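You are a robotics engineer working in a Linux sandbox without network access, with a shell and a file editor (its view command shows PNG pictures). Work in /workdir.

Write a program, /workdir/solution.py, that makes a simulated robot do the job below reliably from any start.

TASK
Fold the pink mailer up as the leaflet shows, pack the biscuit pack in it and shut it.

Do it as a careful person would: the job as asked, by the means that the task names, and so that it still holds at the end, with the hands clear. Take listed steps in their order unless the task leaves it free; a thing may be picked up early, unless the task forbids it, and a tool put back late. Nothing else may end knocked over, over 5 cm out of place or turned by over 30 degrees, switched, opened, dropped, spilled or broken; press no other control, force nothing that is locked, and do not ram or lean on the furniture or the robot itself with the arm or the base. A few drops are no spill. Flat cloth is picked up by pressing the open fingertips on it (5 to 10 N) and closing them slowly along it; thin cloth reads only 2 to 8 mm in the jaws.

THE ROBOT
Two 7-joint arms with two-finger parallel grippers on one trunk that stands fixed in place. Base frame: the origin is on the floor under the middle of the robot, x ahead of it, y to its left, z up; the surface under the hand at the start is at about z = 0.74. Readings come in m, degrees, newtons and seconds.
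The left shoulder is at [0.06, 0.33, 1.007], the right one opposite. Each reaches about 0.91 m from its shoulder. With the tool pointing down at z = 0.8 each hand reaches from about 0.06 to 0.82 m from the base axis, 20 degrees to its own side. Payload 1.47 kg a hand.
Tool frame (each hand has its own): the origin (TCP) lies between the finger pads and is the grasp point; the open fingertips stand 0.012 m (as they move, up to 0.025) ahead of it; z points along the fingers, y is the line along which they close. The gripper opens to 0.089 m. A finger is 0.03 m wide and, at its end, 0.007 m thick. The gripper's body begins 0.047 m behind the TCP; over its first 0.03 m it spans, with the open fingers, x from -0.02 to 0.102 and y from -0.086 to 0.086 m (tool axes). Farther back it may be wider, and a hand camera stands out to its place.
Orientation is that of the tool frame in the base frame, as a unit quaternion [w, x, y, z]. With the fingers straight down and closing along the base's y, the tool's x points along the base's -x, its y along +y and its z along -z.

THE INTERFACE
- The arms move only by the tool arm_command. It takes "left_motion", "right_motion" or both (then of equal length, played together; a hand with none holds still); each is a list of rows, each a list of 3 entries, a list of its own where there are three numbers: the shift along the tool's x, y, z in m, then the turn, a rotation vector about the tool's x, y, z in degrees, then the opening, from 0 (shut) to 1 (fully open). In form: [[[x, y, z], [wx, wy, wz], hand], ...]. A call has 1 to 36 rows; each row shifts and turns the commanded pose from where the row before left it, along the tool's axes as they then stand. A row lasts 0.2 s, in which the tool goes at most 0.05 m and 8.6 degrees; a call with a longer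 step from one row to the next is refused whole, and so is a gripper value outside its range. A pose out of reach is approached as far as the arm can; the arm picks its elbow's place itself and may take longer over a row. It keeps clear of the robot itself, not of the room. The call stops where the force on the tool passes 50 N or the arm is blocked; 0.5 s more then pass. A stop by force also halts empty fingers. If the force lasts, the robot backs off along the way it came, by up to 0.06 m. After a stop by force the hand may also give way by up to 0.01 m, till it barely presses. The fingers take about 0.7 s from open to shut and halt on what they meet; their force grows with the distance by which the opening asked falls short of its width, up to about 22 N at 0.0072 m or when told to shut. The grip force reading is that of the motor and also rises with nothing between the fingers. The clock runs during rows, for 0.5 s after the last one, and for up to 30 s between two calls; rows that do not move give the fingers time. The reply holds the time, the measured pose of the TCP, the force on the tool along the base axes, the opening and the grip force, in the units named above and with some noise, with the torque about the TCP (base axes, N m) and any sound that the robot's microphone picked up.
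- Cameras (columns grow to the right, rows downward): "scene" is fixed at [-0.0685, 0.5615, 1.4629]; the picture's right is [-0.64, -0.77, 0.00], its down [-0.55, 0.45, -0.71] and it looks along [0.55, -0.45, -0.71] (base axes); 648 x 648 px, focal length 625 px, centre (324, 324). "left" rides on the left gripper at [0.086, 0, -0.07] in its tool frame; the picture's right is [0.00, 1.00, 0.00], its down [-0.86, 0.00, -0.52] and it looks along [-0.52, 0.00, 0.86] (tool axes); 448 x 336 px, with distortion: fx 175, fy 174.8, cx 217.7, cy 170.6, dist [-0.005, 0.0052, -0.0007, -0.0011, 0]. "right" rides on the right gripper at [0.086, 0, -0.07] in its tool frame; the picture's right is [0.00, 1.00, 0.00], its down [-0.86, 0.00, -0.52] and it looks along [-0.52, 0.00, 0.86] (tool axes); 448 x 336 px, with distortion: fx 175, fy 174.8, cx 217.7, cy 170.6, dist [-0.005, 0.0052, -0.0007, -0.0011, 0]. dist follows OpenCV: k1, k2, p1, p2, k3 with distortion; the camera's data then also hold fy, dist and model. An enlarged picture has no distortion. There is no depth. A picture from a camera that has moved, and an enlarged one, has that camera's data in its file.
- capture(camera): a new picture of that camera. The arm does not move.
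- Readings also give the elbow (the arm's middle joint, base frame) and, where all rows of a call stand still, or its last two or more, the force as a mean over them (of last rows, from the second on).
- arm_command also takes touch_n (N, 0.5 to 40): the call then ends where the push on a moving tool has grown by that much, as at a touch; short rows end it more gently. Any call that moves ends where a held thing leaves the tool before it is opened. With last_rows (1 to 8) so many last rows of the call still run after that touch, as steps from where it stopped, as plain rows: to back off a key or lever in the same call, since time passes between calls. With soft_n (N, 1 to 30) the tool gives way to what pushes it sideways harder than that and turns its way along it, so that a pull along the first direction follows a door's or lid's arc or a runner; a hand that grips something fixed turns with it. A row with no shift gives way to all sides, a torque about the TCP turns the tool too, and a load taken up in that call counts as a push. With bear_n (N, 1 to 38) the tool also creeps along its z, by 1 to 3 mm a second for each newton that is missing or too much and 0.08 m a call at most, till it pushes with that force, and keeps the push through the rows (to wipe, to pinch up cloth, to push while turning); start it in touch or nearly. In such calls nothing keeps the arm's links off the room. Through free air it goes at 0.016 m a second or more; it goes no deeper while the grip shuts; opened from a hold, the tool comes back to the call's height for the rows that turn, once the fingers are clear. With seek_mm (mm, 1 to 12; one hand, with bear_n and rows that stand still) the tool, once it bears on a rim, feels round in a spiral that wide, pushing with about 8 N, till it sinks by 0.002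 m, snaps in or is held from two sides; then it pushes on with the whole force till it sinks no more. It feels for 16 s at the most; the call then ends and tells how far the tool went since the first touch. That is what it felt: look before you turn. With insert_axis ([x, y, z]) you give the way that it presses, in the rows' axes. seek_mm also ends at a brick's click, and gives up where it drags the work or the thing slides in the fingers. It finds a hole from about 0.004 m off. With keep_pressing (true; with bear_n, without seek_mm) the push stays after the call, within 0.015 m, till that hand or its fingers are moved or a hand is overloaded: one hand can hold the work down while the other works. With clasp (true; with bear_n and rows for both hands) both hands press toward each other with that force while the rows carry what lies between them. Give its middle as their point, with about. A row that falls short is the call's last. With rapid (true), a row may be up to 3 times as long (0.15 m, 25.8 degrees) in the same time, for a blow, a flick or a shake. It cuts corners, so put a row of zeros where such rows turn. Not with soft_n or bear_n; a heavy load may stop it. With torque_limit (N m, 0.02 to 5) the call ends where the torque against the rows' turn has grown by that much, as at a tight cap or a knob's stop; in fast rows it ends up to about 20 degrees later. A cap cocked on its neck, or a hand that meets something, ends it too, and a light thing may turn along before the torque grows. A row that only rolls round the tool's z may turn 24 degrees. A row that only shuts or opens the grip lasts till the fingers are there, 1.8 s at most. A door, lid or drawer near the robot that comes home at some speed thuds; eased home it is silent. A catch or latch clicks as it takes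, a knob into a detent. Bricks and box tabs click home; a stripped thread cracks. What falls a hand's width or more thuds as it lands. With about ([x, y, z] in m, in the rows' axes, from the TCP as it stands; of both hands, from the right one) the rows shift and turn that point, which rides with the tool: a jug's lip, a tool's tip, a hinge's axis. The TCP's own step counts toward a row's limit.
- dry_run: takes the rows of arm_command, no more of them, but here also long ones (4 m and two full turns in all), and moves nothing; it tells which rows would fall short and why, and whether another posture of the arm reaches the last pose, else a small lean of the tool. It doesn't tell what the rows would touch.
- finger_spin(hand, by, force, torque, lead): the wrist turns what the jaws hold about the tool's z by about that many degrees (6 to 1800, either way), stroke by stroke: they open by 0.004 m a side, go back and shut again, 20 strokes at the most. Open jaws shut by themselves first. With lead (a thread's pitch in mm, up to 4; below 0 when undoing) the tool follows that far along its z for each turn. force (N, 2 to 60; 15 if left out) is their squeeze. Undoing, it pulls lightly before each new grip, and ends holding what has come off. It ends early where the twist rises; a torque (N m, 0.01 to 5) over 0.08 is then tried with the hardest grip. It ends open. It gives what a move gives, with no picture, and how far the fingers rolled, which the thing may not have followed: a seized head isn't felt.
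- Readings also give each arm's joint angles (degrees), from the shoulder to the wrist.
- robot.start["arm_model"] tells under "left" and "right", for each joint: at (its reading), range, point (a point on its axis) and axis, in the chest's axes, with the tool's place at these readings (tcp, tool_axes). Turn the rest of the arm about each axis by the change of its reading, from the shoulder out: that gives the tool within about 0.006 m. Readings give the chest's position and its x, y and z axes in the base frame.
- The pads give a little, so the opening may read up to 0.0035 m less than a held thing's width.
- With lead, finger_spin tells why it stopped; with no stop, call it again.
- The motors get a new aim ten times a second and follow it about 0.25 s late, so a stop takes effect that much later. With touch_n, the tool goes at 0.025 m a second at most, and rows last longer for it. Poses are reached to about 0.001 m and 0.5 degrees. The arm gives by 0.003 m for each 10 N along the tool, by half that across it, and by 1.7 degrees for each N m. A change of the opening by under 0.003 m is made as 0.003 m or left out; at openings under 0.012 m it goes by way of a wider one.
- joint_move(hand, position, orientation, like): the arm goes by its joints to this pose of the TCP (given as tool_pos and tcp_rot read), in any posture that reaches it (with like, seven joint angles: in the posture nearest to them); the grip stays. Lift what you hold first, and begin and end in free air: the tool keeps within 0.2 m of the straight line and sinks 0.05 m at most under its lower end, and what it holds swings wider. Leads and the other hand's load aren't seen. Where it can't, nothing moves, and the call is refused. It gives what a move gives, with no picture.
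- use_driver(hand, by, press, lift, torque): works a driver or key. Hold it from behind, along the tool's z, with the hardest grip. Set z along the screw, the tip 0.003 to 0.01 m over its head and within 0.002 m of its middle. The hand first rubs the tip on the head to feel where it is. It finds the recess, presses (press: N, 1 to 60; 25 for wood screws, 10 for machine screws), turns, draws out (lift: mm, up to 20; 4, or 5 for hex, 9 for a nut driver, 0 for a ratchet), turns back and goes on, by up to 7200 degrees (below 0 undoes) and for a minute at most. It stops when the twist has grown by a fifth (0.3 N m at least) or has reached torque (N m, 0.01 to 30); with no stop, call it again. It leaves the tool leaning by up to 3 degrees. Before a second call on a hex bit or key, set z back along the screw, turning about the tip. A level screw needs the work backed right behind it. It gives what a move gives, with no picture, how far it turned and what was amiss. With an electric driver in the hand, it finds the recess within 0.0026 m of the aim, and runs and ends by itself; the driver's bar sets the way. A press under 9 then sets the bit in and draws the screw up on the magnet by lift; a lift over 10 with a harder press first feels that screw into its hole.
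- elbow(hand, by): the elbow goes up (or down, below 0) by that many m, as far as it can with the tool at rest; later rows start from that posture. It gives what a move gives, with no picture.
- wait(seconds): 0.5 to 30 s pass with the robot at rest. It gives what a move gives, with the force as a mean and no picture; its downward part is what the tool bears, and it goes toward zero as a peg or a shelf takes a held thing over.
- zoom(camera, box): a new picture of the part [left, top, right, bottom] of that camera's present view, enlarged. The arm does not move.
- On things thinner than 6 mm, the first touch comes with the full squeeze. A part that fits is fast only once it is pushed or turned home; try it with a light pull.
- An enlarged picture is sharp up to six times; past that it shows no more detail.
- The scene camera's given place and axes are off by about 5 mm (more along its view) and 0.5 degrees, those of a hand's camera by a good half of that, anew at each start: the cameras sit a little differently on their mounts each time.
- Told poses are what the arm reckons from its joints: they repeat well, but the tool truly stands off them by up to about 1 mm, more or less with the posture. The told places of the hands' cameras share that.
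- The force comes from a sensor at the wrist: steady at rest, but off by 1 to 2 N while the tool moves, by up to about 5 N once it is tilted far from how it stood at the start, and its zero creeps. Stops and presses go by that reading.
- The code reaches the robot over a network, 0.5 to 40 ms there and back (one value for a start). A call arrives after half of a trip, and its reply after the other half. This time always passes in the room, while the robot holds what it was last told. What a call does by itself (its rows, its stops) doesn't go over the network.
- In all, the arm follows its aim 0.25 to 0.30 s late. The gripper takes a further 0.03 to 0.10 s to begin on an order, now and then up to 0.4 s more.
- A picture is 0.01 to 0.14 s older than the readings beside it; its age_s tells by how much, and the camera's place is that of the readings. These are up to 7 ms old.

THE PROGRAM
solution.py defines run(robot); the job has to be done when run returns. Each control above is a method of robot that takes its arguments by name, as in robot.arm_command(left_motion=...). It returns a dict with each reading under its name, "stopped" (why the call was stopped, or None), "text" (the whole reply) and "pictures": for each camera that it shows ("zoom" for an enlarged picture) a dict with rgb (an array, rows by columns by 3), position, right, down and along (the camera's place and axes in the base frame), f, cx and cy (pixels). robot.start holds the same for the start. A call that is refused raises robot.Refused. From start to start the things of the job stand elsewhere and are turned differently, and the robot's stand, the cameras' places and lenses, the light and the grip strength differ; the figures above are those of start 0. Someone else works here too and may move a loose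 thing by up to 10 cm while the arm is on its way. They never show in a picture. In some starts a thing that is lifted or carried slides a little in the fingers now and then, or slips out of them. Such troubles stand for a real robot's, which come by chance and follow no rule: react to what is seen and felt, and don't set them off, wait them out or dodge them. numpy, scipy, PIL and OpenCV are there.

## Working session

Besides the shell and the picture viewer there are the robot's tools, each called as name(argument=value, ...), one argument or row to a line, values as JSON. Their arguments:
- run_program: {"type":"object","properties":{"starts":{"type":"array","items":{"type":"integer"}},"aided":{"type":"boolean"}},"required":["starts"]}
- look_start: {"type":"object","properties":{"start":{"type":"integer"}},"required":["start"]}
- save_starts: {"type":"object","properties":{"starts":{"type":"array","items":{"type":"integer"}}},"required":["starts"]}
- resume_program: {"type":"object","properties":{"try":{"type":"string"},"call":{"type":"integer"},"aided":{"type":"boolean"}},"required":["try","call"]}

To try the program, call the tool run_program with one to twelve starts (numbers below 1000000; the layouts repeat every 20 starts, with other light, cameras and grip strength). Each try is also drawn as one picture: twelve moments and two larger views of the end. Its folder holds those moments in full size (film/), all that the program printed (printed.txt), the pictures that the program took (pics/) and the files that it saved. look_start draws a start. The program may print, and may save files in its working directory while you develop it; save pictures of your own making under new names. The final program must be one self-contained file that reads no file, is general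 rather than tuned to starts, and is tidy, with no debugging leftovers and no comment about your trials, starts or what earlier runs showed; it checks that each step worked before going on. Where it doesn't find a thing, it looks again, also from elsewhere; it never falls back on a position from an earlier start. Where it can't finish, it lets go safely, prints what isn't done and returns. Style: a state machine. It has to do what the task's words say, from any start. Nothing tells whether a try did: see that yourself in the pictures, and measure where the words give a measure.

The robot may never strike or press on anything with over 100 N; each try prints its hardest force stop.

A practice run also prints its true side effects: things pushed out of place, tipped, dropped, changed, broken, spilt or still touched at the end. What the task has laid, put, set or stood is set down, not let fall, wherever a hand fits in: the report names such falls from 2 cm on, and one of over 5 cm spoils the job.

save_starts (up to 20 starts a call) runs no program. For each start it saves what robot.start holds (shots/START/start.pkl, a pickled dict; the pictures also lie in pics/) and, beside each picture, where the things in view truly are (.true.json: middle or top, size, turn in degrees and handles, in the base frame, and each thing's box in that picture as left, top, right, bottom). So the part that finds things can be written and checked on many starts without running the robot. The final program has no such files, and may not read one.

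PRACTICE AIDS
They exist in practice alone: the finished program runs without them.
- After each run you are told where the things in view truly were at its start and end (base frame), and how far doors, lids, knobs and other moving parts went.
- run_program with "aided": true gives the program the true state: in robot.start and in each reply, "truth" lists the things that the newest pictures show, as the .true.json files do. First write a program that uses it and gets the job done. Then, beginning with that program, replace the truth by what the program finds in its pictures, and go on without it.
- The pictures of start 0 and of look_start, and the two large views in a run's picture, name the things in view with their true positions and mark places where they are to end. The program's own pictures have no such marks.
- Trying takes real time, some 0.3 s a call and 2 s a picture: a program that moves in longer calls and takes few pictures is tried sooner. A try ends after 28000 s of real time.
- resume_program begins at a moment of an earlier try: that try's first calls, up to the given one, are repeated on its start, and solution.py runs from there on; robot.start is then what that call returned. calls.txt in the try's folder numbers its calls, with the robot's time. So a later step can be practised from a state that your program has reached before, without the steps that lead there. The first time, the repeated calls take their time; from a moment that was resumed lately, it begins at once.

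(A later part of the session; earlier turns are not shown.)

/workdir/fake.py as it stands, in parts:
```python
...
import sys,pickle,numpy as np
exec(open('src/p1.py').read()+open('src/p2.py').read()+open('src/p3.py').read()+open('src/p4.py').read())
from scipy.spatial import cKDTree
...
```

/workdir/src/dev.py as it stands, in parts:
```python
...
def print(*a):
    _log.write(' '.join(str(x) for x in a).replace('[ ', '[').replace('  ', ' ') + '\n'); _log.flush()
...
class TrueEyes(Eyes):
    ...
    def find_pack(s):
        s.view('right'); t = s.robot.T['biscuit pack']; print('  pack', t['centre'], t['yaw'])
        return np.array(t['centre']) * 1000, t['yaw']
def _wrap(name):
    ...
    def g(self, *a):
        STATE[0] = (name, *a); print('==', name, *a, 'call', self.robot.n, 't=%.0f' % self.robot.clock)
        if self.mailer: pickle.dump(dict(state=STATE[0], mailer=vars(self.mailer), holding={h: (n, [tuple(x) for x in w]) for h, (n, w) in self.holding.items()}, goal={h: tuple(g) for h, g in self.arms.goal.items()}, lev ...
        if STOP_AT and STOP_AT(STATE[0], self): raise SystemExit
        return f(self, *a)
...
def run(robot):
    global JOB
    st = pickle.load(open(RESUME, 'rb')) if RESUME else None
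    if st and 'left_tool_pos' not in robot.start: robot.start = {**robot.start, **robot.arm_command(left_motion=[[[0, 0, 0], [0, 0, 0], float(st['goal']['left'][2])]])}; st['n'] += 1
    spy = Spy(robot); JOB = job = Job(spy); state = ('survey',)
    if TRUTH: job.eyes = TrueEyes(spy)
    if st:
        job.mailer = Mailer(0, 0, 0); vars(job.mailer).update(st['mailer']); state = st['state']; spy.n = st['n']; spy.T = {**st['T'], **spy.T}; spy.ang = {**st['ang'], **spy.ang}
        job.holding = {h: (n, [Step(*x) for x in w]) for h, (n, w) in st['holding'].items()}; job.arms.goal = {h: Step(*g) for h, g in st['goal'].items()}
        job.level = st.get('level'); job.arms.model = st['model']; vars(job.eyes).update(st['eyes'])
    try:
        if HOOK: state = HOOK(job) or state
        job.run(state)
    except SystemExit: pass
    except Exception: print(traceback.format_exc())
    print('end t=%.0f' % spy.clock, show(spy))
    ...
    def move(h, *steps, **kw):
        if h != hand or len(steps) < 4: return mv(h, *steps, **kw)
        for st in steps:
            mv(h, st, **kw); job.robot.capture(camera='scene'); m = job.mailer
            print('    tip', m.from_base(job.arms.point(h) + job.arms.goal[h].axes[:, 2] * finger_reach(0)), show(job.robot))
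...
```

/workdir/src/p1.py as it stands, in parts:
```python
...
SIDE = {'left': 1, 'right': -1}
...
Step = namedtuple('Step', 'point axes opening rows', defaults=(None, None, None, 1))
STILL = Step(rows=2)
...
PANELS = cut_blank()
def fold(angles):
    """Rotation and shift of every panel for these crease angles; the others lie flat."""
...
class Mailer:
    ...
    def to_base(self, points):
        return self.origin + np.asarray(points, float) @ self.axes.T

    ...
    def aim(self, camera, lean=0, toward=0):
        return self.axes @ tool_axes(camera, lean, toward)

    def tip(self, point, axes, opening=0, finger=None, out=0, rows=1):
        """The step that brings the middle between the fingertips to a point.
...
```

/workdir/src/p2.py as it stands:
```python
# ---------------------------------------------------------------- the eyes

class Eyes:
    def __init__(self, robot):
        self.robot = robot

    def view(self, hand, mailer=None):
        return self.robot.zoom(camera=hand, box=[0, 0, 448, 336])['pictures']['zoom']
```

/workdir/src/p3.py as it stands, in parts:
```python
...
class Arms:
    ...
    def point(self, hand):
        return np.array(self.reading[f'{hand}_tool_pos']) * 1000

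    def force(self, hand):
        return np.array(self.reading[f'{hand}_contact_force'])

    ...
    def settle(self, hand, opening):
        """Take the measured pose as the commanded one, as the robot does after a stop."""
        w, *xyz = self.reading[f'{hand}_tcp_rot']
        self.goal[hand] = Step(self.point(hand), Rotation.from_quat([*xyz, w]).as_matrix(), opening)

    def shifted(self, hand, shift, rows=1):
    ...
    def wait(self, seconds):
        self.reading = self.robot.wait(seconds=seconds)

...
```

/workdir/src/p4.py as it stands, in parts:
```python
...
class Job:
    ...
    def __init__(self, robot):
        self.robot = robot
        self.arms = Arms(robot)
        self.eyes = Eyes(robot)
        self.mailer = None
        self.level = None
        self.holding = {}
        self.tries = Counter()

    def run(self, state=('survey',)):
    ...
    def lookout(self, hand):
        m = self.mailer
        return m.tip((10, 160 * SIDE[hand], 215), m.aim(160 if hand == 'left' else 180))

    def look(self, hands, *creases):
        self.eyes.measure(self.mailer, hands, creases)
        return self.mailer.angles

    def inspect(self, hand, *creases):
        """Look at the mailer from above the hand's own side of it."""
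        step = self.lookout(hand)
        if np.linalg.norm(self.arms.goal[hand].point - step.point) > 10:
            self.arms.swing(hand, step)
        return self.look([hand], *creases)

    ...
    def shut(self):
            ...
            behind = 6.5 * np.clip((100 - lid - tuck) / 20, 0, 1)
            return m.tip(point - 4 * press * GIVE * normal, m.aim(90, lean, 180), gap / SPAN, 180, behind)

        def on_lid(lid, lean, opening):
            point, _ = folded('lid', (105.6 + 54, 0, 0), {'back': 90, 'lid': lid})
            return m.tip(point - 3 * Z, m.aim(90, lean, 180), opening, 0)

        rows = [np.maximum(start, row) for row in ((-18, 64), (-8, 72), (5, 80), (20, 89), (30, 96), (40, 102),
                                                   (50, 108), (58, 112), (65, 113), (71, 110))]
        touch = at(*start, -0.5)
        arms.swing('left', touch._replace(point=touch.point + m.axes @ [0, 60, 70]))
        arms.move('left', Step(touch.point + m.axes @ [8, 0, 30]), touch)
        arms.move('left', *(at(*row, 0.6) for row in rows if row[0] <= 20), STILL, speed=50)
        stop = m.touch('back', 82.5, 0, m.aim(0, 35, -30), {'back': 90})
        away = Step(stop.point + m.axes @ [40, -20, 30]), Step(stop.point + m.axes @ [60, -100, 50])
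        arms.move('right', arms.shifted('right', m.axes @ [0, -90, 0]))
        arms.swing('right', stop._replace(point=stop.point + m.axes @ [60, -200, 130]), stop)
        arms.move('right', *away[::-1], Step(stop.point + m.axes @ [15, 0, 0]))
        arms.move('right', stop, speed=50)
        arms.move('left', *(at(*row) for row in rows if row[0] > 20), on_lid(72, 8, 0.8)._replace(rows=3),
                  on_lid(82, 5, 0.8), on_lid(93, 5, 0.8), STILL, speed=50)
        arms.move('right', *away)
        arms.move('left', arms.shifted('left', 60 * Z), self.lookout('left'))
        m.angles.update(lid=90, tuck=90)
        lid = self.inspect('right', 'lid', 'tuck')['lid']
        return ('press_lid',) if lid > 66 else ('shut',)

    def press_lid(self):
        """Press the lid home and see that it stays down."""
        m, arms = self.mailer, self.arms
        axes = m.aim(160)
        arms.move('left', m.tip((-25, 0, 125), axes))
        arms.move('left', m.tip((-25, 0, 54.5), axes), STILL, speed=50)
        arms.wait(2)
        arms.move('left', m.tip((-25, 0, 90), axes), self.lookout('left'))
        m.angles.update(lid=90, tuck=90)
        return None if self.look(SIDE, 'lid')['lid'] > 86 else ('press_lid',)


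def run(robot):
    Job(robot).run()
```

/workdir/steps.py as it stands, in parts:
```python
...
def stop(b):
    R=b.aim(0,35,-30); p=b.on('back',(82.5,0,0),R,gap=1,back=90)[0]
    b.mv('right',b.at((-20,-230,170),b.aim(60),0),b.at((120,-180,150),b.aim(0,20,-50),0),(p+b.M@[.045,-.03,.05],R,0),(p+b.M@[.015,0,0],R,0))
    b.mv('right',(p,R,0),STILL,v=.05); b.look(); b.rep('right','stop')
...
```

```bash
cd /workdir
python - <<'EOF'
def rep(a,b,n=1):
    global s
    assert s.count(a)>=1,a
    s=s.replace(a,b)
s=open('src/p4.py').read()
rep("arms.move('right', stop, speed=50)","arms.move('right', Step(stop.point - 3 * m.axes[:, 0]), speed=50)")
rep("(50, 108), (58, 112), (65, 113), (71, 110))]","(50, 109), (58, 114), (65, 115), (70, 111))]")
rep("self.eyes = Eyes(robot)","self.eyes = Eyes(robot, self.arms)")
rep("""        lid = self.inspect('right', 'lid', 'tuck')['lid']
        return ('press_lid',) if lid > 66 else ('shut',)
""","""        return self.after_shutting()
""")
i=s.index("    def press_lid(self):"); j=s.index("def run(robot)")
s=s[:i]+'''    def press_lid(self):
        """Press home a lid whose flap is already in the box."""
        m, arms = self.mailer, self.arms
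        axes = m.aim(160)
        arms.move('left', m.tip((-20, 0, 215), axes), m.tip((-20, 0, 110), axes))
        arms.move('left', m.tip((-20, 0, 52), axes), STILL, speed=50)
        arms.wait(5)
        arms.move('left', m.tip((-20, 0, 110), axes), self.lookout('left'))
        return self.after_shutting()

    def after_shutting(self):
        self.arms.wait(2)
        self.mailer.angles.update(lid=90, tuck=90)
        self.inspect('right', 'lid', 'tuck')
        lid = self.look(SIDE, 'lid', 'tuck')['lid']
        return None if lid > 87 else ('press_lid',) if lid > 66 else ('shut',)


'''+s[j:]
open('src/p4.py','w').write(s)
s=open('src/dev.py').read()
rep("TrueEyes(spy)","TrueEyes(spy, job.arms)")
rep("if k != 'robot'}","if k not in ('robot', 'arms')}")
rep("s.view('right'); t =","s.view('right'); s.robot.capture(camera='scene'); t =")
open('src/dev.py','w').write(s)
s=open('src/p3.py').read()
rep('''        w, *xyz = self.reading[f'{hand}_tcp_rot']
        self.goal[hand] = Step(self.point(hand), Rotation.from_quat([*xyz, w]).as_matrix(), opening)
''','''        self.goal[hand] = Step(self.point(hand), self.axes(hand), opening)
''')
rep('''    def force(self, hand):''','''    def axes(self, hand):
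        w, *xyz = self.reading[f'{hand}_tcp_rot']
        return Rotation.from_quat([*xyz, w]).as_matrix()

    def force(self, hand):''')
open('src/p3.py','w').write(s)
open('src/p2.py','w').write('''

# ---------------------------------------------------------------- the eyes

class Eyes:
    def __init__(self, robot, arms):
        self.robot, self.arms = robot, arms
        self.mounts = {}
        for hand, pic in robot.start.get('pictures', {}).items():
            if hand in SIDE:
                axes = arms.axes(hand)
                self.mounts[hand] = (axes.T @ (np.array(pic['position']) * 1000 - arms.point(hand)),
                                     axes.T @ np.transpose([pic['right'], pic['down'], pic['along']]), pic['f'], (pic['cx'], pic['cy']))

    def view(self, hand, mailer=None):
        box = np.array([0, 0, 448, 336])
        if mailer:
            place, axes, f, centre = self.mounts[hand]
            tool = self.arms.axes(hand)
            places = fold(mailer.angles)
            points = np.vstack([np.c_[p.outline, np.zeros(len(p.outline))] @ places[n][0].T + places[n][1] for n, p in PANELS.items()])
            seen = (mailer.to_base(points) - self.arms.point(hand) - tool @ place) @ tool @ axes
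            pixels = seen[:, :2] / np.maximum(seen[:, 2:], 1) * f + centre
            box = np.clip(np.r_[pixels.min(0) - 25, pixels.max(0) + 25], 0, [448, 336, 448, 336])
            if min(box[2:] - box[:2]) < 50:
                box = np.array([0, 0, 448, 336])
        return self.robot.zoom(camera=hand, box=box.astype(int).tolist())['pictures']['zoom']
''')
EOF
./B "STOP_AT=lambda s,j: sum(j.tries.values())-len(j.tries)>=3"
```

```text
(no output)
```

run_program(
  starts=[26,33,39,44,52,67],
  aided=true,
)

```text
start 26: the program ran to its end; ended at 566 s after 289 calls; force stops 0; side effects: none; picture: runs/051_start26/film.png
truly, at the start (base frame, m): pink mailer middle [0.301, 0.161, 0.741], turned -91.0 degrees; biscuit pack middle [0.439, -0.167, 0.75], turned 147.0 degrees; pink mailer inside top [0.305, 0.161, 0.743], turned -91.0 degrees; pink mailer left lid wing middle [0.46, 0.259, 0.741], turned to 0.0 degrees (shut 90.0, open 0.0); pink mailer left back ear middle [0.381, 0.272, 0.741], turned to 0.0 degrees (shut 90.0, open 0.0); pink mailer left wall top middle [0.304, 0.311, 0.741], turned to 0.0 degrees (shut 90.0, open 0.0); pink mailer left inner wall middle [0.304, 0.34, 0.741], turned to 0.0 degrees (shut 90.0, open 0.0); pink mailer left outer wall middle [0.303, 0.281, 0.741], turned to -0.0 degrees (shut 90.0, open 0.0); pink mailer lid middle [0.457, 0.158, 0.741], turned to -0.0 degrees (shut 90.0, open 0.0); pink mailer right lid wing middle [0.456, 0.057, 0.741], turned to 0.0 degrees (shut 90.0, open 0.0); pink mailer back wall middle [0.38, 0.159, 0.741], turned to -0.0 degrees (shut 90.0, open 0.0); pink mailer right back ear middle [0.376, 0.047, 0.741], turned to 0.0 degrees (shut 90.0, open 0.0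); pink mailer tuck flap middle [0.531, 0.156, 0.741], turned to -0.0 degrees (shut 90.0, open 0.0); pink mailer right inner wall middle [0.297, -0.018, 0.741], turned to 0.0 degrees (shut 90.0, open 0.0); pink mailer right wall top middle [0.297, 0.011, 0.741], turned to 0.0 degrees (shut 90.0, open 0.0); pink mailer right outer wall middle [0.298, 0.041, 0.741], turned to -0.0 degrees (shut 90.0, open 0.0)
truly, at the end (base frame, m): pink mailer middle [0.408, 0.214, 0.741], turned -119.0 degrees; pink mailer inside top [0.411, 0.212, 0.743], turned -119.0 degrees; pink mailer left wall top middle [0.451, 0.293, 0.795], turned to 80.8 degrees (shut 90.0, open 0.0); pink mailer left front ear middle [0.425, 0.307, 0.767], turned to 89.5 degrees (shut 90.0, open 0.0); pink mailer left outer wall middle [0.453, 0.296, 0.768], turned to 89.5 degrees (shut 90.0, open 0.0); pink mailer left inner wall middle [0.45, 0.29, 0.77], turned to 98.3 degrees (shut 90.0, open 0.0); pink mailer left lid wing middle [0.447, 0.285, 0.773], turned to 92.8 degrees (shut 90.0, open 0.0); pink mailer left back ear middle [0.477, 0.279, 0.766], turned to 89.5 degrees (shut 90.0, open 0.0); pink mailer front wall middle [0.362, 0.24, 0.768], turned to 89.2 degrees (shut 90.0, open 0.0); pink mailer lid middle [0.408, 0.214, 0.792], turned to 91.4 degrees (shut 90.0, open 0.0); pink mailer tuck flap middle [0.364, 0.238, 0.767], turned to 88.1 degrees (shut 90.0, open 0.0); pink mailer right wall top middle [0.364, 0.135, 0.795], turned to 81.3 degrees (shut 90.0, open 0.0); pink mailer back wall middle [0.453, 0.189, 0.768], turned to 91.2 degrees (shut 90.0, open 0.0); pink mailer right back ear middle [0.39, 0.121, 0.766], turned to 89.5 degrees (shut 90.0, open 0.0); pink mailer right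 outer wall middle [0.363, 0.132, 0.768], turned to 89.5 degrees (shut 90.0, open 0.0); pink mailer right inner wall middle [0.366, 0.138, 0.77], turned to 97.8 degrees (shut 90.0, open 0.0)
truly, parts that move: pink mailer left lid wing turns from 90 (shut) to 0 (open) degrees: 0 at the start, 0 to 160.1 on the way, 92.8 at the end; pink mailer left back ear turns from 90 (shut) to 0 (open) degrees: 0 at the start, -43.8 to 162.3 on the way, 89.5 at the end; pink mailer left wall top turns from 90 (shut) to 0 (open) degrees: 0 at the start, 0 to 99.1 on the way, 80.8 at the end; pink mailer left inner wall turns from 90 (shut) to 0 (open) degrees: 0 at the start, 0 to 109 on the way, 98.3 at the end; pink mailer left outer wall turns from 90 (shut) to 0 (open) degrees: -0 at the start, -0 to 90.5 on the way, 89.5 at the end; pink mailer lid turns from 90 (shut) to 0 (open) degrees: -0 at the start, -49.7 to 91.4 on the way, 91.4 at the end; pink mailer right lid wing turns from 90 (shut) to 0 (open) degrees: 0 at the start, 0 to 160.9 on the way, 93.3 at the end; pink mailer back wall turns from 90 (shut) to 0 (open) degrees: -0 at the start, -0 to 152.3 on the way, 91.2 at the end

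start 33: the program ran to its end; ended at 494 s after 247 calls; force stops 0; side effects: none; picture: runs/051_start33/film.png
truly, at the start (base frame, m): pink mailer middle [0.332, 0.212, 0.741], turned -93.0 degrees; biscuit pack middle [0.444, -0.201, 0.75], turned 76.0 degrees; pink mailer inside top [0.336, 0.211, 0.743], turned -93.0 degrees; pink mailer left outer wall middle [0.339, 0.331, 0.741], turned to -0.0 degrees (shut 90.0, open 0.0); pink mailer left wall top middle [0.341, 0.361, 0.741], turned to 0.0 degrees (shut 90.0, open 0.0); pink mailer left back ear middle [0.416, 0.32, 0.741], turned to 0.0 degrees (shut 90.0, open 0.0); pink mailer left inner wall middle [0.342, 0.39, 0.741], turned to 0.0 degrees (shut 90.0, open 0.0); pink mailer left front ear middle [0.261, 0.328, 0.741], turned to -0.0 degrees (shut 90.0, open 0.0); pink mailer back wall middle [0.411, 0.207, 0.741], turned to -0.0 degrees (shut 90.0, open 0.0); pink mailer front wall middle [0.254, 0.216, 0.741], turned to -0.0 degrees (shut 90.0, open 0.0); pink mailer left lid wing middle [0.495, 0.304, 0.741], turned to 0.0 degrees (shut 90.0, open 0.0); pink mailer lid middle [0.489, 0.203, 0.741], turned to -0.0 degrees (shut 90.0, open 0.0); pink mailer right lid wing middle [0.484, 0.102, 0.741], turned to 0.0 degrees (shut 90.0, open 0.0); pink mailer right back ear middle [0.404, 0.095, 0.741], turned to 0.0 degrees (shut 90.0, open 0.0); pink mailer right inner wall middle [0.322, 0.033, 0.741], turned to 0.0 degrees (shut 90.0, open 0.0); pink mailer right wall top middle [0.324, 0.062, 0.741], turned to 0.0 degrees (shut 90.0, open 0.0)
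truly, at the end (base frame, m): pink mailer middle [0.407, 0.209, 0.741], turned -115.0 degrees; biscuit pack middle [0.402, 0.214, 0.753], turned 63.0 degrees; pink mailer inside top [0.411, 0.208, 0.743], turned -115.0 degrees; pink mailer left wall top middle [0.445, 0.291, 0.795], turned to 81.1 degrees (shut 90.0, open 0.0); pink mailer left front ear middle [0.418, 0.304, 0.767], turned to 89.4 degrees (shut 90.0, open 0.0); pink mailer left outer wall middle [0.446, 0.294, 0.768], turned to 89.5 degrees (shut 90.0, open 0.0); pink mailer left inner wall middle [0.443, 0.288, 0.77], turned to 98.1 degrees (shut 90.0, open 0.0); pink mailer left lid wing middle [0.441, 0.282, 0.773], turned to 94.4 degrees (shut 90.0, open 0.0); pink mailer left back ear middle [0.471, 0.279, 0.766], turned to 89.5 degrees (shut 90.0, open 0.0); pink mailer lid middle [0.407, 0.209, 0.792], turned to 91.4 degrees (shut 90.0, open 0.0); pink mailer front wall middle [0.359, 0.232, 0.768], turned to 89.3 degrees (shut 90.0, open 0.0); pink mailer tuck flap middle [0.362, 0.23, 0.767], turned to 88.0 degrees (shut 90.0, open 0.0); pink mailer right wall top middle [0.369, 0.128, 0.795], turned to 80.9 degrees (shut 90.0, open 0.0); pink mailer back wall middle [0.454, 0.188, 0.768], turned to 91.2 degrees (shut 90.0, open 0.0); pink mailer right back ear middle [0.395, 0.115, 0.766], turned to 89.5 degrees (shut 90.0, open 0.0); pink mailer right outer wall middle [0.368, 0.125, 0.768], turned to 89.5 degrees (shut 90.0, open 0.0)
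truly, parts that move: pink mailer left outer wall turns from 90 (shut) to 0 (open) degrees: -0 at the start, -0 to 90.6 on the way, 89.5 at the end; pink mailer left wall top turns from 90 (shut) to 0 (open) degrees: 0 at the start, 0 to 99.1 on the way, 81.1 at the end; pink mailer left back ear turns from 90 (shut) to 0 (open) degrees: 0 at the start, -41.9 to 163.3 on the way, 89.5 at the end; pink mailer left inner wall turns from 90 (shut) to 0 (open) degrees: 0 at the start, 0 to 108.7 on the way, 98.1 at the end; pink mailer left front ear turns from 90 (shut) to 0 (open) degrees: -0 at the start, -23.6 to 162 on the way, 89.4 at the end; pink mailer back wall turns from 90 (shut) to 0 (open) degrees: -0 at the start, -0 to 151.8 on the way, 91.2 at the end; pink mailer front wall turns from 90 (shut) to 0 (open) degrees: -0 at the start, -0.1 to 144.7 on the way, 89.3 at the end; pink mailer left lid wing turns from 90 (shut) to 0 (open) degrees: 0 at the start, 0 to 162.2 on the way, 94.4 at the end

start 39: the program ran to its end; ended at 476 s after 245 calls; force stops 0; side effects: none; picture: runs/051_start39/film.png
truly, at the start (base frame, m): pink mailer middle [0.385, 0.194, 0.741], turned -94.0 degrees; biscuit pack middle [0.545, -0.118, 0.75], turned 140.0 degrees; pink mailer inside top [0.389, 0.194, 0.743], turned -94.0 degrees; pink mailer right inner wall middle [0.373, 0.015, 0.741], turned to 0.0 degrees (shut 90.0, open 0.0); pink mailer right wall top middle [0.375, 0.044, 0.741], turned to 0.0 degrees (shut 90.0, open 0.0); pink mailer right outer wall middle [0.377, 0.074, 0.741], turned to -0.0 degrees (shut 90.0, open 0.0); pink mailer left outer wall middle [0.393, 0.314, 0.741], turned to -0.0 degrees (shut 90.0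, open 0.0); pink mailer left front ear middle [0.315, 0.311, 0.741], turned to -0.0 degrees (shut 90.0, open 0.0); pink mailer left wall top middle [0.395, 0.343, 0.741], turned to 0.0 degrees (shut 90.0, open 0.0); pink mailer right back ear middle [0.455, 0.076, 0.741], turned to 0.0 degrees (shut 90.0, open 0.0); pink mailer left inner wall middle [0.397, 0.373, 0.741], turned to 0.0 degrees (shut 90.0, open 0.0); pink mailer front wall middle [0.306, 0.199, 0.741], turned to -0.0 degrees (shut 90.0, open 0.0); pink mailer right front ear middle [0.3, 0.087, 0.741], turned to -0.0 degrees (shut 90.0, open 0.0); pink mailer left back ear middle [0.47, 0.301, 0.741], turned to 0.0 degrees (shut 90.0, open 0.0); pink mailer back wall middle [0.464, 0.189, 0.741], turned to -0.0 degrees (shut 90.0, open 0.0); pink mailer right lid wing middle [0.535, 0.083, 0.741], turned to 0.0 degrees (shut 90.0, open 0.0)
truly, at the end (base frame, m): pink mailer middle [0.408, 0.212, 0.741], turned -118.0 degrees; biscuit pack middle [0.402, 0.215, 0.753], turned 63.0 degrees; pink mailer inside top [0.412, 0.21, 0.743], turned -118.0 degrees; pink mailer left wall top middle [0.45, 0.292, 0.795], turned to 81.0 degrees (shut 90.0, open 0.0); pink mailer left front ear middle [0.424, 0.306, 0.767], turned to 89.5 degrees (shut 90.0, open 0.0); pink mailer left outer wall middle [0.452, 0.295, 0.768], turned to 89.5 degrees (shut 90.0, open 0.0); pink mailer left inner wall middle [0.449, 0.288, 0.77], turned to 98.1 degrees (shut 90.0, open 0.0); pink mailer left lid wing middle [0.446, 0.283, 0.773], turned to 93.4 degrees (shut 90.0, open 0.0); pink mailer left back ear middle [0.476, 0.278, 0.766], turned to 89.5 degrees (shut 90.0, open 0.0); pink mailer front wall middle [0.361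, 0.237, 0.768], turned to 89.2 degrees (shut 90.0, open 0.0); pink mailer lid middle [0.408, 0.212, 0.792], turned to 91.4 degrees (shut 90.0, open 0.0); pink mailer tuck flap middle [0.364, 0.235, 0.767], turned to 88.1 degrees (shut 90.0, open 0.0); pink mailer right wall top middle [0.366, 0.132, 0.795], turned to 81.9 degrees (shut 90.0, open 0.0); pink mailer back wall middle [0.454, 0.188, 0.768], turned to 91.2 degrees (shut 90.0, open 0.0); pink mailer right back ear middle [0.392, 0.119, 0.766], turned to 89.5 degrees (shut 90.0, open 0.0); pink mailer right outer wall middle [0.364, 0.129, 0.768], turned to 89.5 degrees (shut 90.0, open 0.0)
truly, parts that move: pink mailer right inner wall turns from 90 (shut) to 0 (open) degrees: 0 at the start, 0 to 109.6 on the way, 97.3 at the end; pink mailer right wall top turns from 90 (shut) to 0 (open) degrees: 0 at the start, 0 to 98.8 on the way, 81.9 at the end; pink mailer right outer wall turns from 90 (shut) to 0 (open) degrees: -0 at the start, -0.1 to 90.6 on the way, 89.5 at the end; pink mailer left outer wall turns from 90 (shut) to 0 (open) degrees: -0 at the start, -0 to 90.5 on the way, 89.5 at the end; pink mailer left front ear turns from 90 (shut) to 0 (open) degrees: -0 at the start, -25.6 to 163.2 on the way, 89.5 at the end; pink mailer left wall top turns from 90 (shut) to 0 (open) degrees: 0 at the start, 0 to 99 on the way, 81 at the end; pink mailer right back ear turns from 90 (shut) to 0 (open) degrees: 0 at the start, -40.9 to 163.2 on the way, 89.5 at the end; pink mailer left inner wall turns from 90 (shut) to 0 (open) degrees: 0 at the start, 0 to 108.8 on the way, 98.1 at the end

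start 44: the program ran to its end; ended at 525 s after 265 calls; force stops 0; side effects: none; picture: runs/051_start44/film.png
truly, at the start (base frame, m): pink mailer middle [0.387, 0.172, 0.741], turned -93.0 degrees; biscuit pack middle [0.534, -0.123, 0.75], turned -159.0 degrees; pink mailer inside top [0.391, 0.172, 0.743], turned -93.0 degrees; pink mailer right inner wall middle [0.377, -0.007, 0.741], turned to 0.0 degrees (shut 90.0, open 0.0); pink mailer right wall top middle [0.379, 0.022, 0.741], turned to 0.0 degrees (shut 90.0, open 0.0); pink mailer right outer wall middle [0.38, 0.052, 0.741], turned to -0.0 degrees (shut 90.0, open 0.0); pink mailer right back ear middle [0.458, 0.055, 0.741], turned to 0.0 degrees (shut 90.0, open 0.0); pink mailer right front ear middle [0.303, 0.064, 0.741], turned to -0.0 degrees (shut 90.0, open 0.0); pink mailer right lid wing middle [0.538, 0.062, 0.741], turned to 0.0 degrees (shut 90.0, open 0.0); pink mailer left outer wall middle [0.393, 0.292, 0.741], turned to -0.0 degrees (shut 90.0, open 0.0); pink mailer left front ear middle [0.315, 0.289, 0.741], turned to -0.0 degrees (shut 90.0, open 0.0); pink mailer left wall top middle [0.395, 0.322, 0.741], turned to 0.0 degrees (shut 90.0, open 0.0); pink mailer left inner wall middle [0.396, 0.351, 0.741], turned to 0.0 degrees (shut 90.0, open 0.0); pink mailer back wall middle [0.466, 0.168, 0.741], turned to -0.0 degrees (shut 90.0, open 0.0); pink mailer left back ear middle [0.47, 0.28, 0.741], turned to 0.0 degrees (shut 90.0, open 0.0); pink mailer front wall middle [0.308, 0.176, 0.741], turned to -0.0 degrees (shut 90.0, open 0.0)
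truly, at the end (base frame, m): pink mailer middle [0.402, 0.215, 0.741], turned -115.0 degrees; biscuit pack middle [0.396, 0.221, 0.753], turned -117.0 degrees; pink mailer inside top [0.406, 0.213, 0.743], turned -115.0 degrees; pink mailer left wall top middle [0.44, 0.297, 0.795], turned to 81.2 degrees (shut 90.0, open 0.0); pink mailer left front ear middle [0.413, 0.309, 0.767], turned to 89.5 degrees (shut 90.0, open 0.0); pink mailer left outer wall middle [0.442, 0.3, 0.768], turned to 89.5 degrees (shut 90.0, open 0.0); pink mailer left inner wall middle [0.439, 0.293, 0.77], turned to 97.9 degrees (shut 90.0, open 0.0); pink mailer left lid wing middle [0.437, 0.288, 0.773], turned to 93.3 degrees (shut 90.0, open 0.0); pink mailer left back ear middle [0.467, 0.284, 0.766], turned to 89.5 degrees (shut 90.0, open 0.0); pink mailer lid middle [0.403, 0.215, 0.792], turned to 91.5 degrees (shut 90.0, open 0.0); pink mailer front wall middle [0.354, 0.237, 0.768], turned to 89.7 degrees (shut 90.0, open 0.0); pink mailer tuck flap middle [0.357, 0.236, 0.767], turned to 88.0 degrees (shut 90.0, open 0.0); pink mailer right wall top middle [0.364, 0.133, 0.795], turned to 81.3 degrees (shut 90.0, open 0.0); pink mailer back wall middle [0.449, 0.193, 0.768], turned to 90.8 degrees (shut 90.0, open 0.0); pink mailer right back ear middle [0.391, 0.121, 0.766], turned to 89.5 degrees (shut 90.0, open 0.0); pink mailer right outer wall middle [0.363, 0.13, 0.768], turned to 89.5 degrees (shut 90.0, open 0.0)
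truly, parts that move: pink mailer right inner wall turns from 90 (shut) to 0 (open) degrees: 0 at the start, 0 to 109 on the way, 97.9 at the end; pink mailer right wall top turns from 90 (shut) to 0 (open) degrees: 0 at the start, 0 to 97.6 on the way, 81.3 at the end; pink mailer right outer wall turns from 90 (shut) to 0 (open) degrees: -0 at the start, -0.2 to 90.6 on the way, 89.5 at the end; pink mailer right back ear turns from 90 (shut) to 0 (open) degrees: 0 at the start, -36.6 to 163.4 on the way, 89.5 at the end; pink mailer right front ear turns from 90 (shut) to 0 (open) degrees: -0 at the start, -25.6 to 161.7 on the way, 89.5 at the end; pink mailer right lid wing turns from 90 (shut) to 0 (open) degrees: 0 at the start, 0 to 164.4 on the way, 95.3 at the end; pink mailer left outer wall turns from 90 (shut) to 0 (open) degrees: -0 at the start, -0 to 90.5 on the way, 89.5 at the end; pink mailer left front ear turns from 90 (shut) to 0 (open) degrees: -0 at the start, -25.6 to 162.3 on the way, 89.5 at the end

start 52: the program ran to its end; ended at 486 s after 247 calls; force stops 0; side effects: none; picture: runs/051_start52/film.png
truly, at the start (base frame, m): pink mailer middle [0.32, 0.181, 0.741], turned -101.0 degrees; biscuit pack middle [0.486, -0.204, 0.75], turned -151.0 degrees; pink mailer inside top [0.324, 0.18, 0.743], turned -101.0 degrees; pink mailer right lid wing middle [0.454, 0.05, 0.741], turned to 0.0 degrees (shut 90.0, open 0.0); pink mailer right back ear middle [0.374, 0.055, 0.741], turned to 0.0 degrees (shut 90.0, open 0.0); pink mailer right inner wall middle [0.285, 0.005, 0.741], turned to 0.0 degrees (shut 90.0, open 0.0); pink mailer right wall top middle [0.291, 0.034, 0.741], turned to 0.0 degrees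 (shut 90.0, open 0.0); pink mailer lid middle [0.474, 0.15, 0.741], turned to -0.0 degrees (shut 90.0, open 0.0); pink mailer tuck flap middle [0.546, 0.135, 0.741], turned to -0.0 degrees (shut 90.0, open 0.0); pink mailer right outer wall middle [0.296, 0.063, 0.741], turned to -0.0 degrees (shut 90.0, open 0.0); mailer leaflet middle [0.715, 0.08, 0.873], turned -90.0 degrees; pink mailer back wall middle [0.398, 0.165, 0.741], turned to -0.0 degrees (shut 90.0, open 0.0); pink mailer left back ear middle [0.419, 0.276, 0.741], turned to 0.0 degrees (shut 90.0, open 0.0); pink mailer left wall top middle [0.35, 0.327, 0.741], turned to 0.0 degrees (shut 90.0, open 0.0); pink mailer left inner wall middle [0.356, 0.356, 0.741], turned to 0.0 degrees (shut 90.0, open 0.0); pink mailer left outer wall middle [0.344, 0.298, 0.741], turned to -0.0 degrees (shut 90.0, open 0.0)
truly, at the end (base frame, m): pink mailer middle [0.407, 0.212, 0.741], turned -118.0 degrees; biscuit pack middle [0.402, 0.214, 0.753], turned -117.0 degrees; pink mailer inside top [0.411, 0.21, 0.743], turned -118.0 degrees; pink mailer left wall top middle [0.449, 0.292, 0.795], turned to 80.9 degrees (shut 90.0, open 0.0); pink mailer left front ear middle [0.423, 0.305, 0.767], turned to 89.5 degrees (shut 90.0, open 0.0); pink mailer left outer wall middle [0.451, 0.294, 0.768], turned to 89.5 degrees (shut 90.0, open 0.0); pink mailer left inner wall middle [0.448, 0.288, 0.77], turned to 98.3 degrees (shut 90.0, open 0.0); pink mailer left lid wing middle [0.446, 0.283, 0.773], turned to 93.1 degrees (shut 90.0, open 0.0); pink mailer left back ear middle [0.475, 0.278, 0.766], turned to 89.5 degrees (shut 90.0, open 0.0); pink mailer front wall middle [0.361, 0.236, 0.768], turned to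 89.3 degrees (shut 90.0, open 0.0); pink mailer lid middle [0.408, 0.211, 0.792], turned to 91.5 degrees (shut 90.0, open 0.0); pink mailer tuck flap middle [0.363, 0.235, 0.767], turned to 88.0 degrees (shut 90.0, open 0.0); pink mailer right wall top middle [0.365, 0.132, 0.795], turned to 81.0 degrees (shut 90.0, open 0.0); pink mailer right back ear middle [0.391, 0.118, 0.766], turned to 89.5 degrees (shut 90.0, open 0.0); pink mailer back wall middle [0.453, 0.187, 0.768], turned to 91.1 degrees (shut 90.0, open 0.0); pink mailer right outer wall middle [0.364, 0.129, 0.768], turned to 89.5 degrees (shut 90.0, open 0.0)
truly, parts that move: pink mailer right lid wing turns from 90 (shut) to 0 (open) degrees: 0 at the start, 0 to 162 on the way, 94 at the end; pink mailer right back ear turns from 90 (shut) to 0 (open) degrees: 0 at the start, -47 to 163.2 on the way, 89.5 at the end; pink mailer right inner wall turns from 90 (shut) to 0 (open) degrees: 0 at the start, 0 to 109.3 on the way, 98.1 at the end; pink mailer right wall top turns from 90 (shut) to 0 (open) degrees: 0 at the start, 0 to 98.8 on the way, 81 at the end; pink mailer lid turns from 90 (shut) to 0 (open) degrees: -0 at the start, -49.2 to 91.5 on the way, 91.5 at the end; pink mailer tuck flap turns from 90 (shut) to 0 (open) degrees: -0 at the start, -0 to 98 on the way, 88 at the end; pink mailer right outer wall turns from 90 (shut) to 0 (open) degrees: -0 at the start, -0.2 to 90.6 on the way, 89.5 at the end; pink mailer back wall turns from 90 (shut) to 0 (open) degrees: -0 at the start, -0 to 153.1 on the way, 91.1 at the end

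start 67: the program ran to its end; ended at 483 s after 245 calls; force stops 0; side effects: none; picture: runs/051_start67/film.png
truly, at the start (base frame, m): pink mailer middle [0.351, 0.074, 0.741], turned -82.0 degrees; biscuit pack middle [0.504, -0.271, 0.75], turned -143.0 degrees; pink mailer inside top [0.355, 0.075, 0.743], turned -82.0 degrees; pink mailer left back ear middle [0.411, 0.197, 0.741], turned to 0.0 degrees (shut 90.0, open 0.0); pink mailer left lid wing middle [0.492, 0.197, 0.741], turned to 0.0 degrees (shut 90.0, open 0.0); pink mailer back wall middle [0.429, 0.085, 0.741], turned to -0.0 degrees (shut 90.0, open 0.0); pink mailer lid middle [0.506, 0.097, 0.741], turned to -0.0 degrees (shut 90.0, open 0.0); pink mailer left outer wall middle [0.333, 0.193, 0.741], turned to -0.0 degrees (shut 90.0, open 0.0); pink mailer left wall top middle [0.329, 0.222, 0.741], turned to 0.0 degrees (shut 90.0, open 0.0); pink mailer right inner wall middle [0.377, -0.103, 0.741], turned to 0.0 degrees (shut 90.0, open 0.0); pink mailer left inner wall middle [0.325, 0.251, 0.741], turned to 0.0 degrees (shut 90.0, open 0.0); pink mailer right wall top middle [0.372, -0.074, 0.741], turned to 0.0 degrees (shut 90.0, open 0.0); pink mailer tuck flap middle [0.579, 0.107, 0.741], turned to -0.0 degrees (shut 90.0, open 0.0); pink mailer left front ear middle [0.258, 0.174, 0.741], turned to -0.0 degrees (shut 90.0, open 0.0); pink mailer right outer wall middle [0.368, -0.045, 0.741], turned to -0.0 degrees (shut 90.0, open 0.0); pink mailer right back ear middle [0.444, -0.026, 0.741], turned to 0.0 degrees (shut 90.0, open 0.0)
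truly, at the end (base frame, m): pink mailer middle [0.408, 0.213, 0.741], turned -119.0 degrees; biscuit pack middle [0.402, 0.214, 0.753], turned -117.0 degrees; pink mailer inside top [0.411, 0.211, 0.743], turned -119.0 degrees; pink mailer left wall top middle [0.452, 0.292, 0.795], turned to 81.1 degrees (shut 90.0, open 0.0); pink mailer left front ear middle [0.425, 0.307, 0.767], turned to 89.4 degrees (shut 90.0, open 0.0); pink mailer left outer wall middle [0.453, 0.295, 0.768], turned to 89.5 degrees (shut 90.0, open 0.0); pink mailer left inner wall middle [0.45, 0.289, 0.77], turned to 98.1 degrees (shut 90.0, open 0.0); pink mailer left lid wing middle [0.448, 0.283, 0.773], turned to 93.7 degrees (shut 90.0, open 0.0); pink mailer left back ear middle [0.477, 0.278, 0.766], turned to 89.5 degrees (shut 90.0, open 0.0); pink mailer front wall middle [0.362, 0.239, 0.768], turned to 89.2 degrees (shut 90.0, open 0.0); pink mailer lid middle [0.408, 0.213, 0.792], turned to 91.4 degrees (shut 90.0, open 0.0); pink mailer tuck flap middle [0.364, 0.237, 0.767], turned to 88.1 degrees (shut 90.0, open 0.0); pink mailer right wall top middle [0.364, 0.134, 0.795], turned to 81.1 degrees (shut 90.0, open 0.0); pink mailer back wall middle [0.453, 0.188, 0.768], turned to 91.2 degrees (shut 90.0, open 0.0); pink mailer right back ear middle [0.39, 0.12, 0.766], turned to 89.5 degrees (shut 90.0, open 0.0); pink mailer right outer wall middle [0.363, 0.131, 0.768], turned to 89.5 degrees (shut 90.0, open 0.0)
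truly, parts that move: pink mailer left back ear turns from 90 (shut) to 0 (open) degrees: 0 at the start, -40.4 to 161.7 on the way, 89.5 at the end; pink mailer left lid wing turns from 90 (shut) to 0 (open) degrees: 0 at the start, 0 to 161 on the way, 93.7 at the end; pink mailer back wall turns from 90 (shut) to 0 (open) degrees: -0 at the start, -0 to 151.4 on the way, 91.2 at the end; pink mailer lid turns from 90 (shut) to 0 (open) degrees: -0 at the start, -48.5 to 91.4 on the way, 91.4 at the end; pink mailer left outer wall turns from 90 (shut) to 0 (open) degrees: -0 at the start, -0 to 90.5 on the way, 89.5 at the end; pink mailer left wall top turns from 90 (shut) to 0 (open) degrees: 0 at the start, 0 to 99.2 on the way, 81.1 at the end; pink mailer right inner wall turns from 90 (shut) to 0 (open) degrees: 0 at the start, 0 to 109.1 on the way, 98.1 at the end; pink mailer left inner wall turns from 90 (shut) to 0 (open) degrees: 0 at the start, 0 to 108.8 on the way, 98.1 at the end
```

```bash
cd /workdir; cat > LL <<'EOF'
#!/bin/bash
# summary of the last run call
cd /workdir; n=${1:-$(ls runs | tail -1 | cut -d_ -f1)}
for d in runs/${n}_*; do echo "# $d"; python - $d <<'E'
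import sys,re
seen=set(); prev=''
for l in open(sys.argv[1]+'/log.txt'):
    l=l.rstrip()
    if l.startswith('=='):
        k=l.split(' call')[0]
        if k in seen: print('REPEAT',l,'|',prev)
        seen.add(k)
    elif l.startswith(' look'): prev=l
    elif re.match(r'Setback|The |Not|end|Trace|\w+Error| ?STOP| ?BAD',l): print(l[:200])
E
done
EOF
chmod +x LL; ./LL
```

```text
# runs/051_start26
 STOP 41 stopped in row 3 (right hand): the held thing left the tool; the commanded pose is now the measured one
Setback in "crease front": a hand fell short of its place
REPEAT == crease_front call 50 t=81 |  look 38 300 161 -1 t0
 STOP 63 stopped in row 4 (right hand): the held thing left the tool; the commanded pose is now the measured one
Setback in "crease front": a hand fell short of its place
REPEAT == crease_front call 72 t=122 |  look 59 302 161 -1 t0
The mailer is folded, packed and shut.
end t=566 408 214 -29 t0
# runs/051_start33
The mailer is folded, packed and shut.
end t=494 407 209 -25 t0
# runs/051_start39
The mailer is folded, packed and shut.
end t=476 408 212 -28 t0
# runs/051_start44
REPEAT == shut call 245 t=491 |  look 245 406 213 -25 t0
The mailer is folded, packed and shut.
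end t=525 402 215 -25 t0
# runs/051_start52
 STOP 136 stopped in row 19 (right hand): the held thing left the tool; the commanded pose is now the measured one
The mailer is folded, packed and shut.
end t=486 407 212 -28 t0
# runs/051_start67
 STOP 135 stopped in row 19 (right hand): the held thing left the tool; the commanded pose is now the measured one
The mailer is folded, packed and shut.
end t=483 408 213 -29 t0
```

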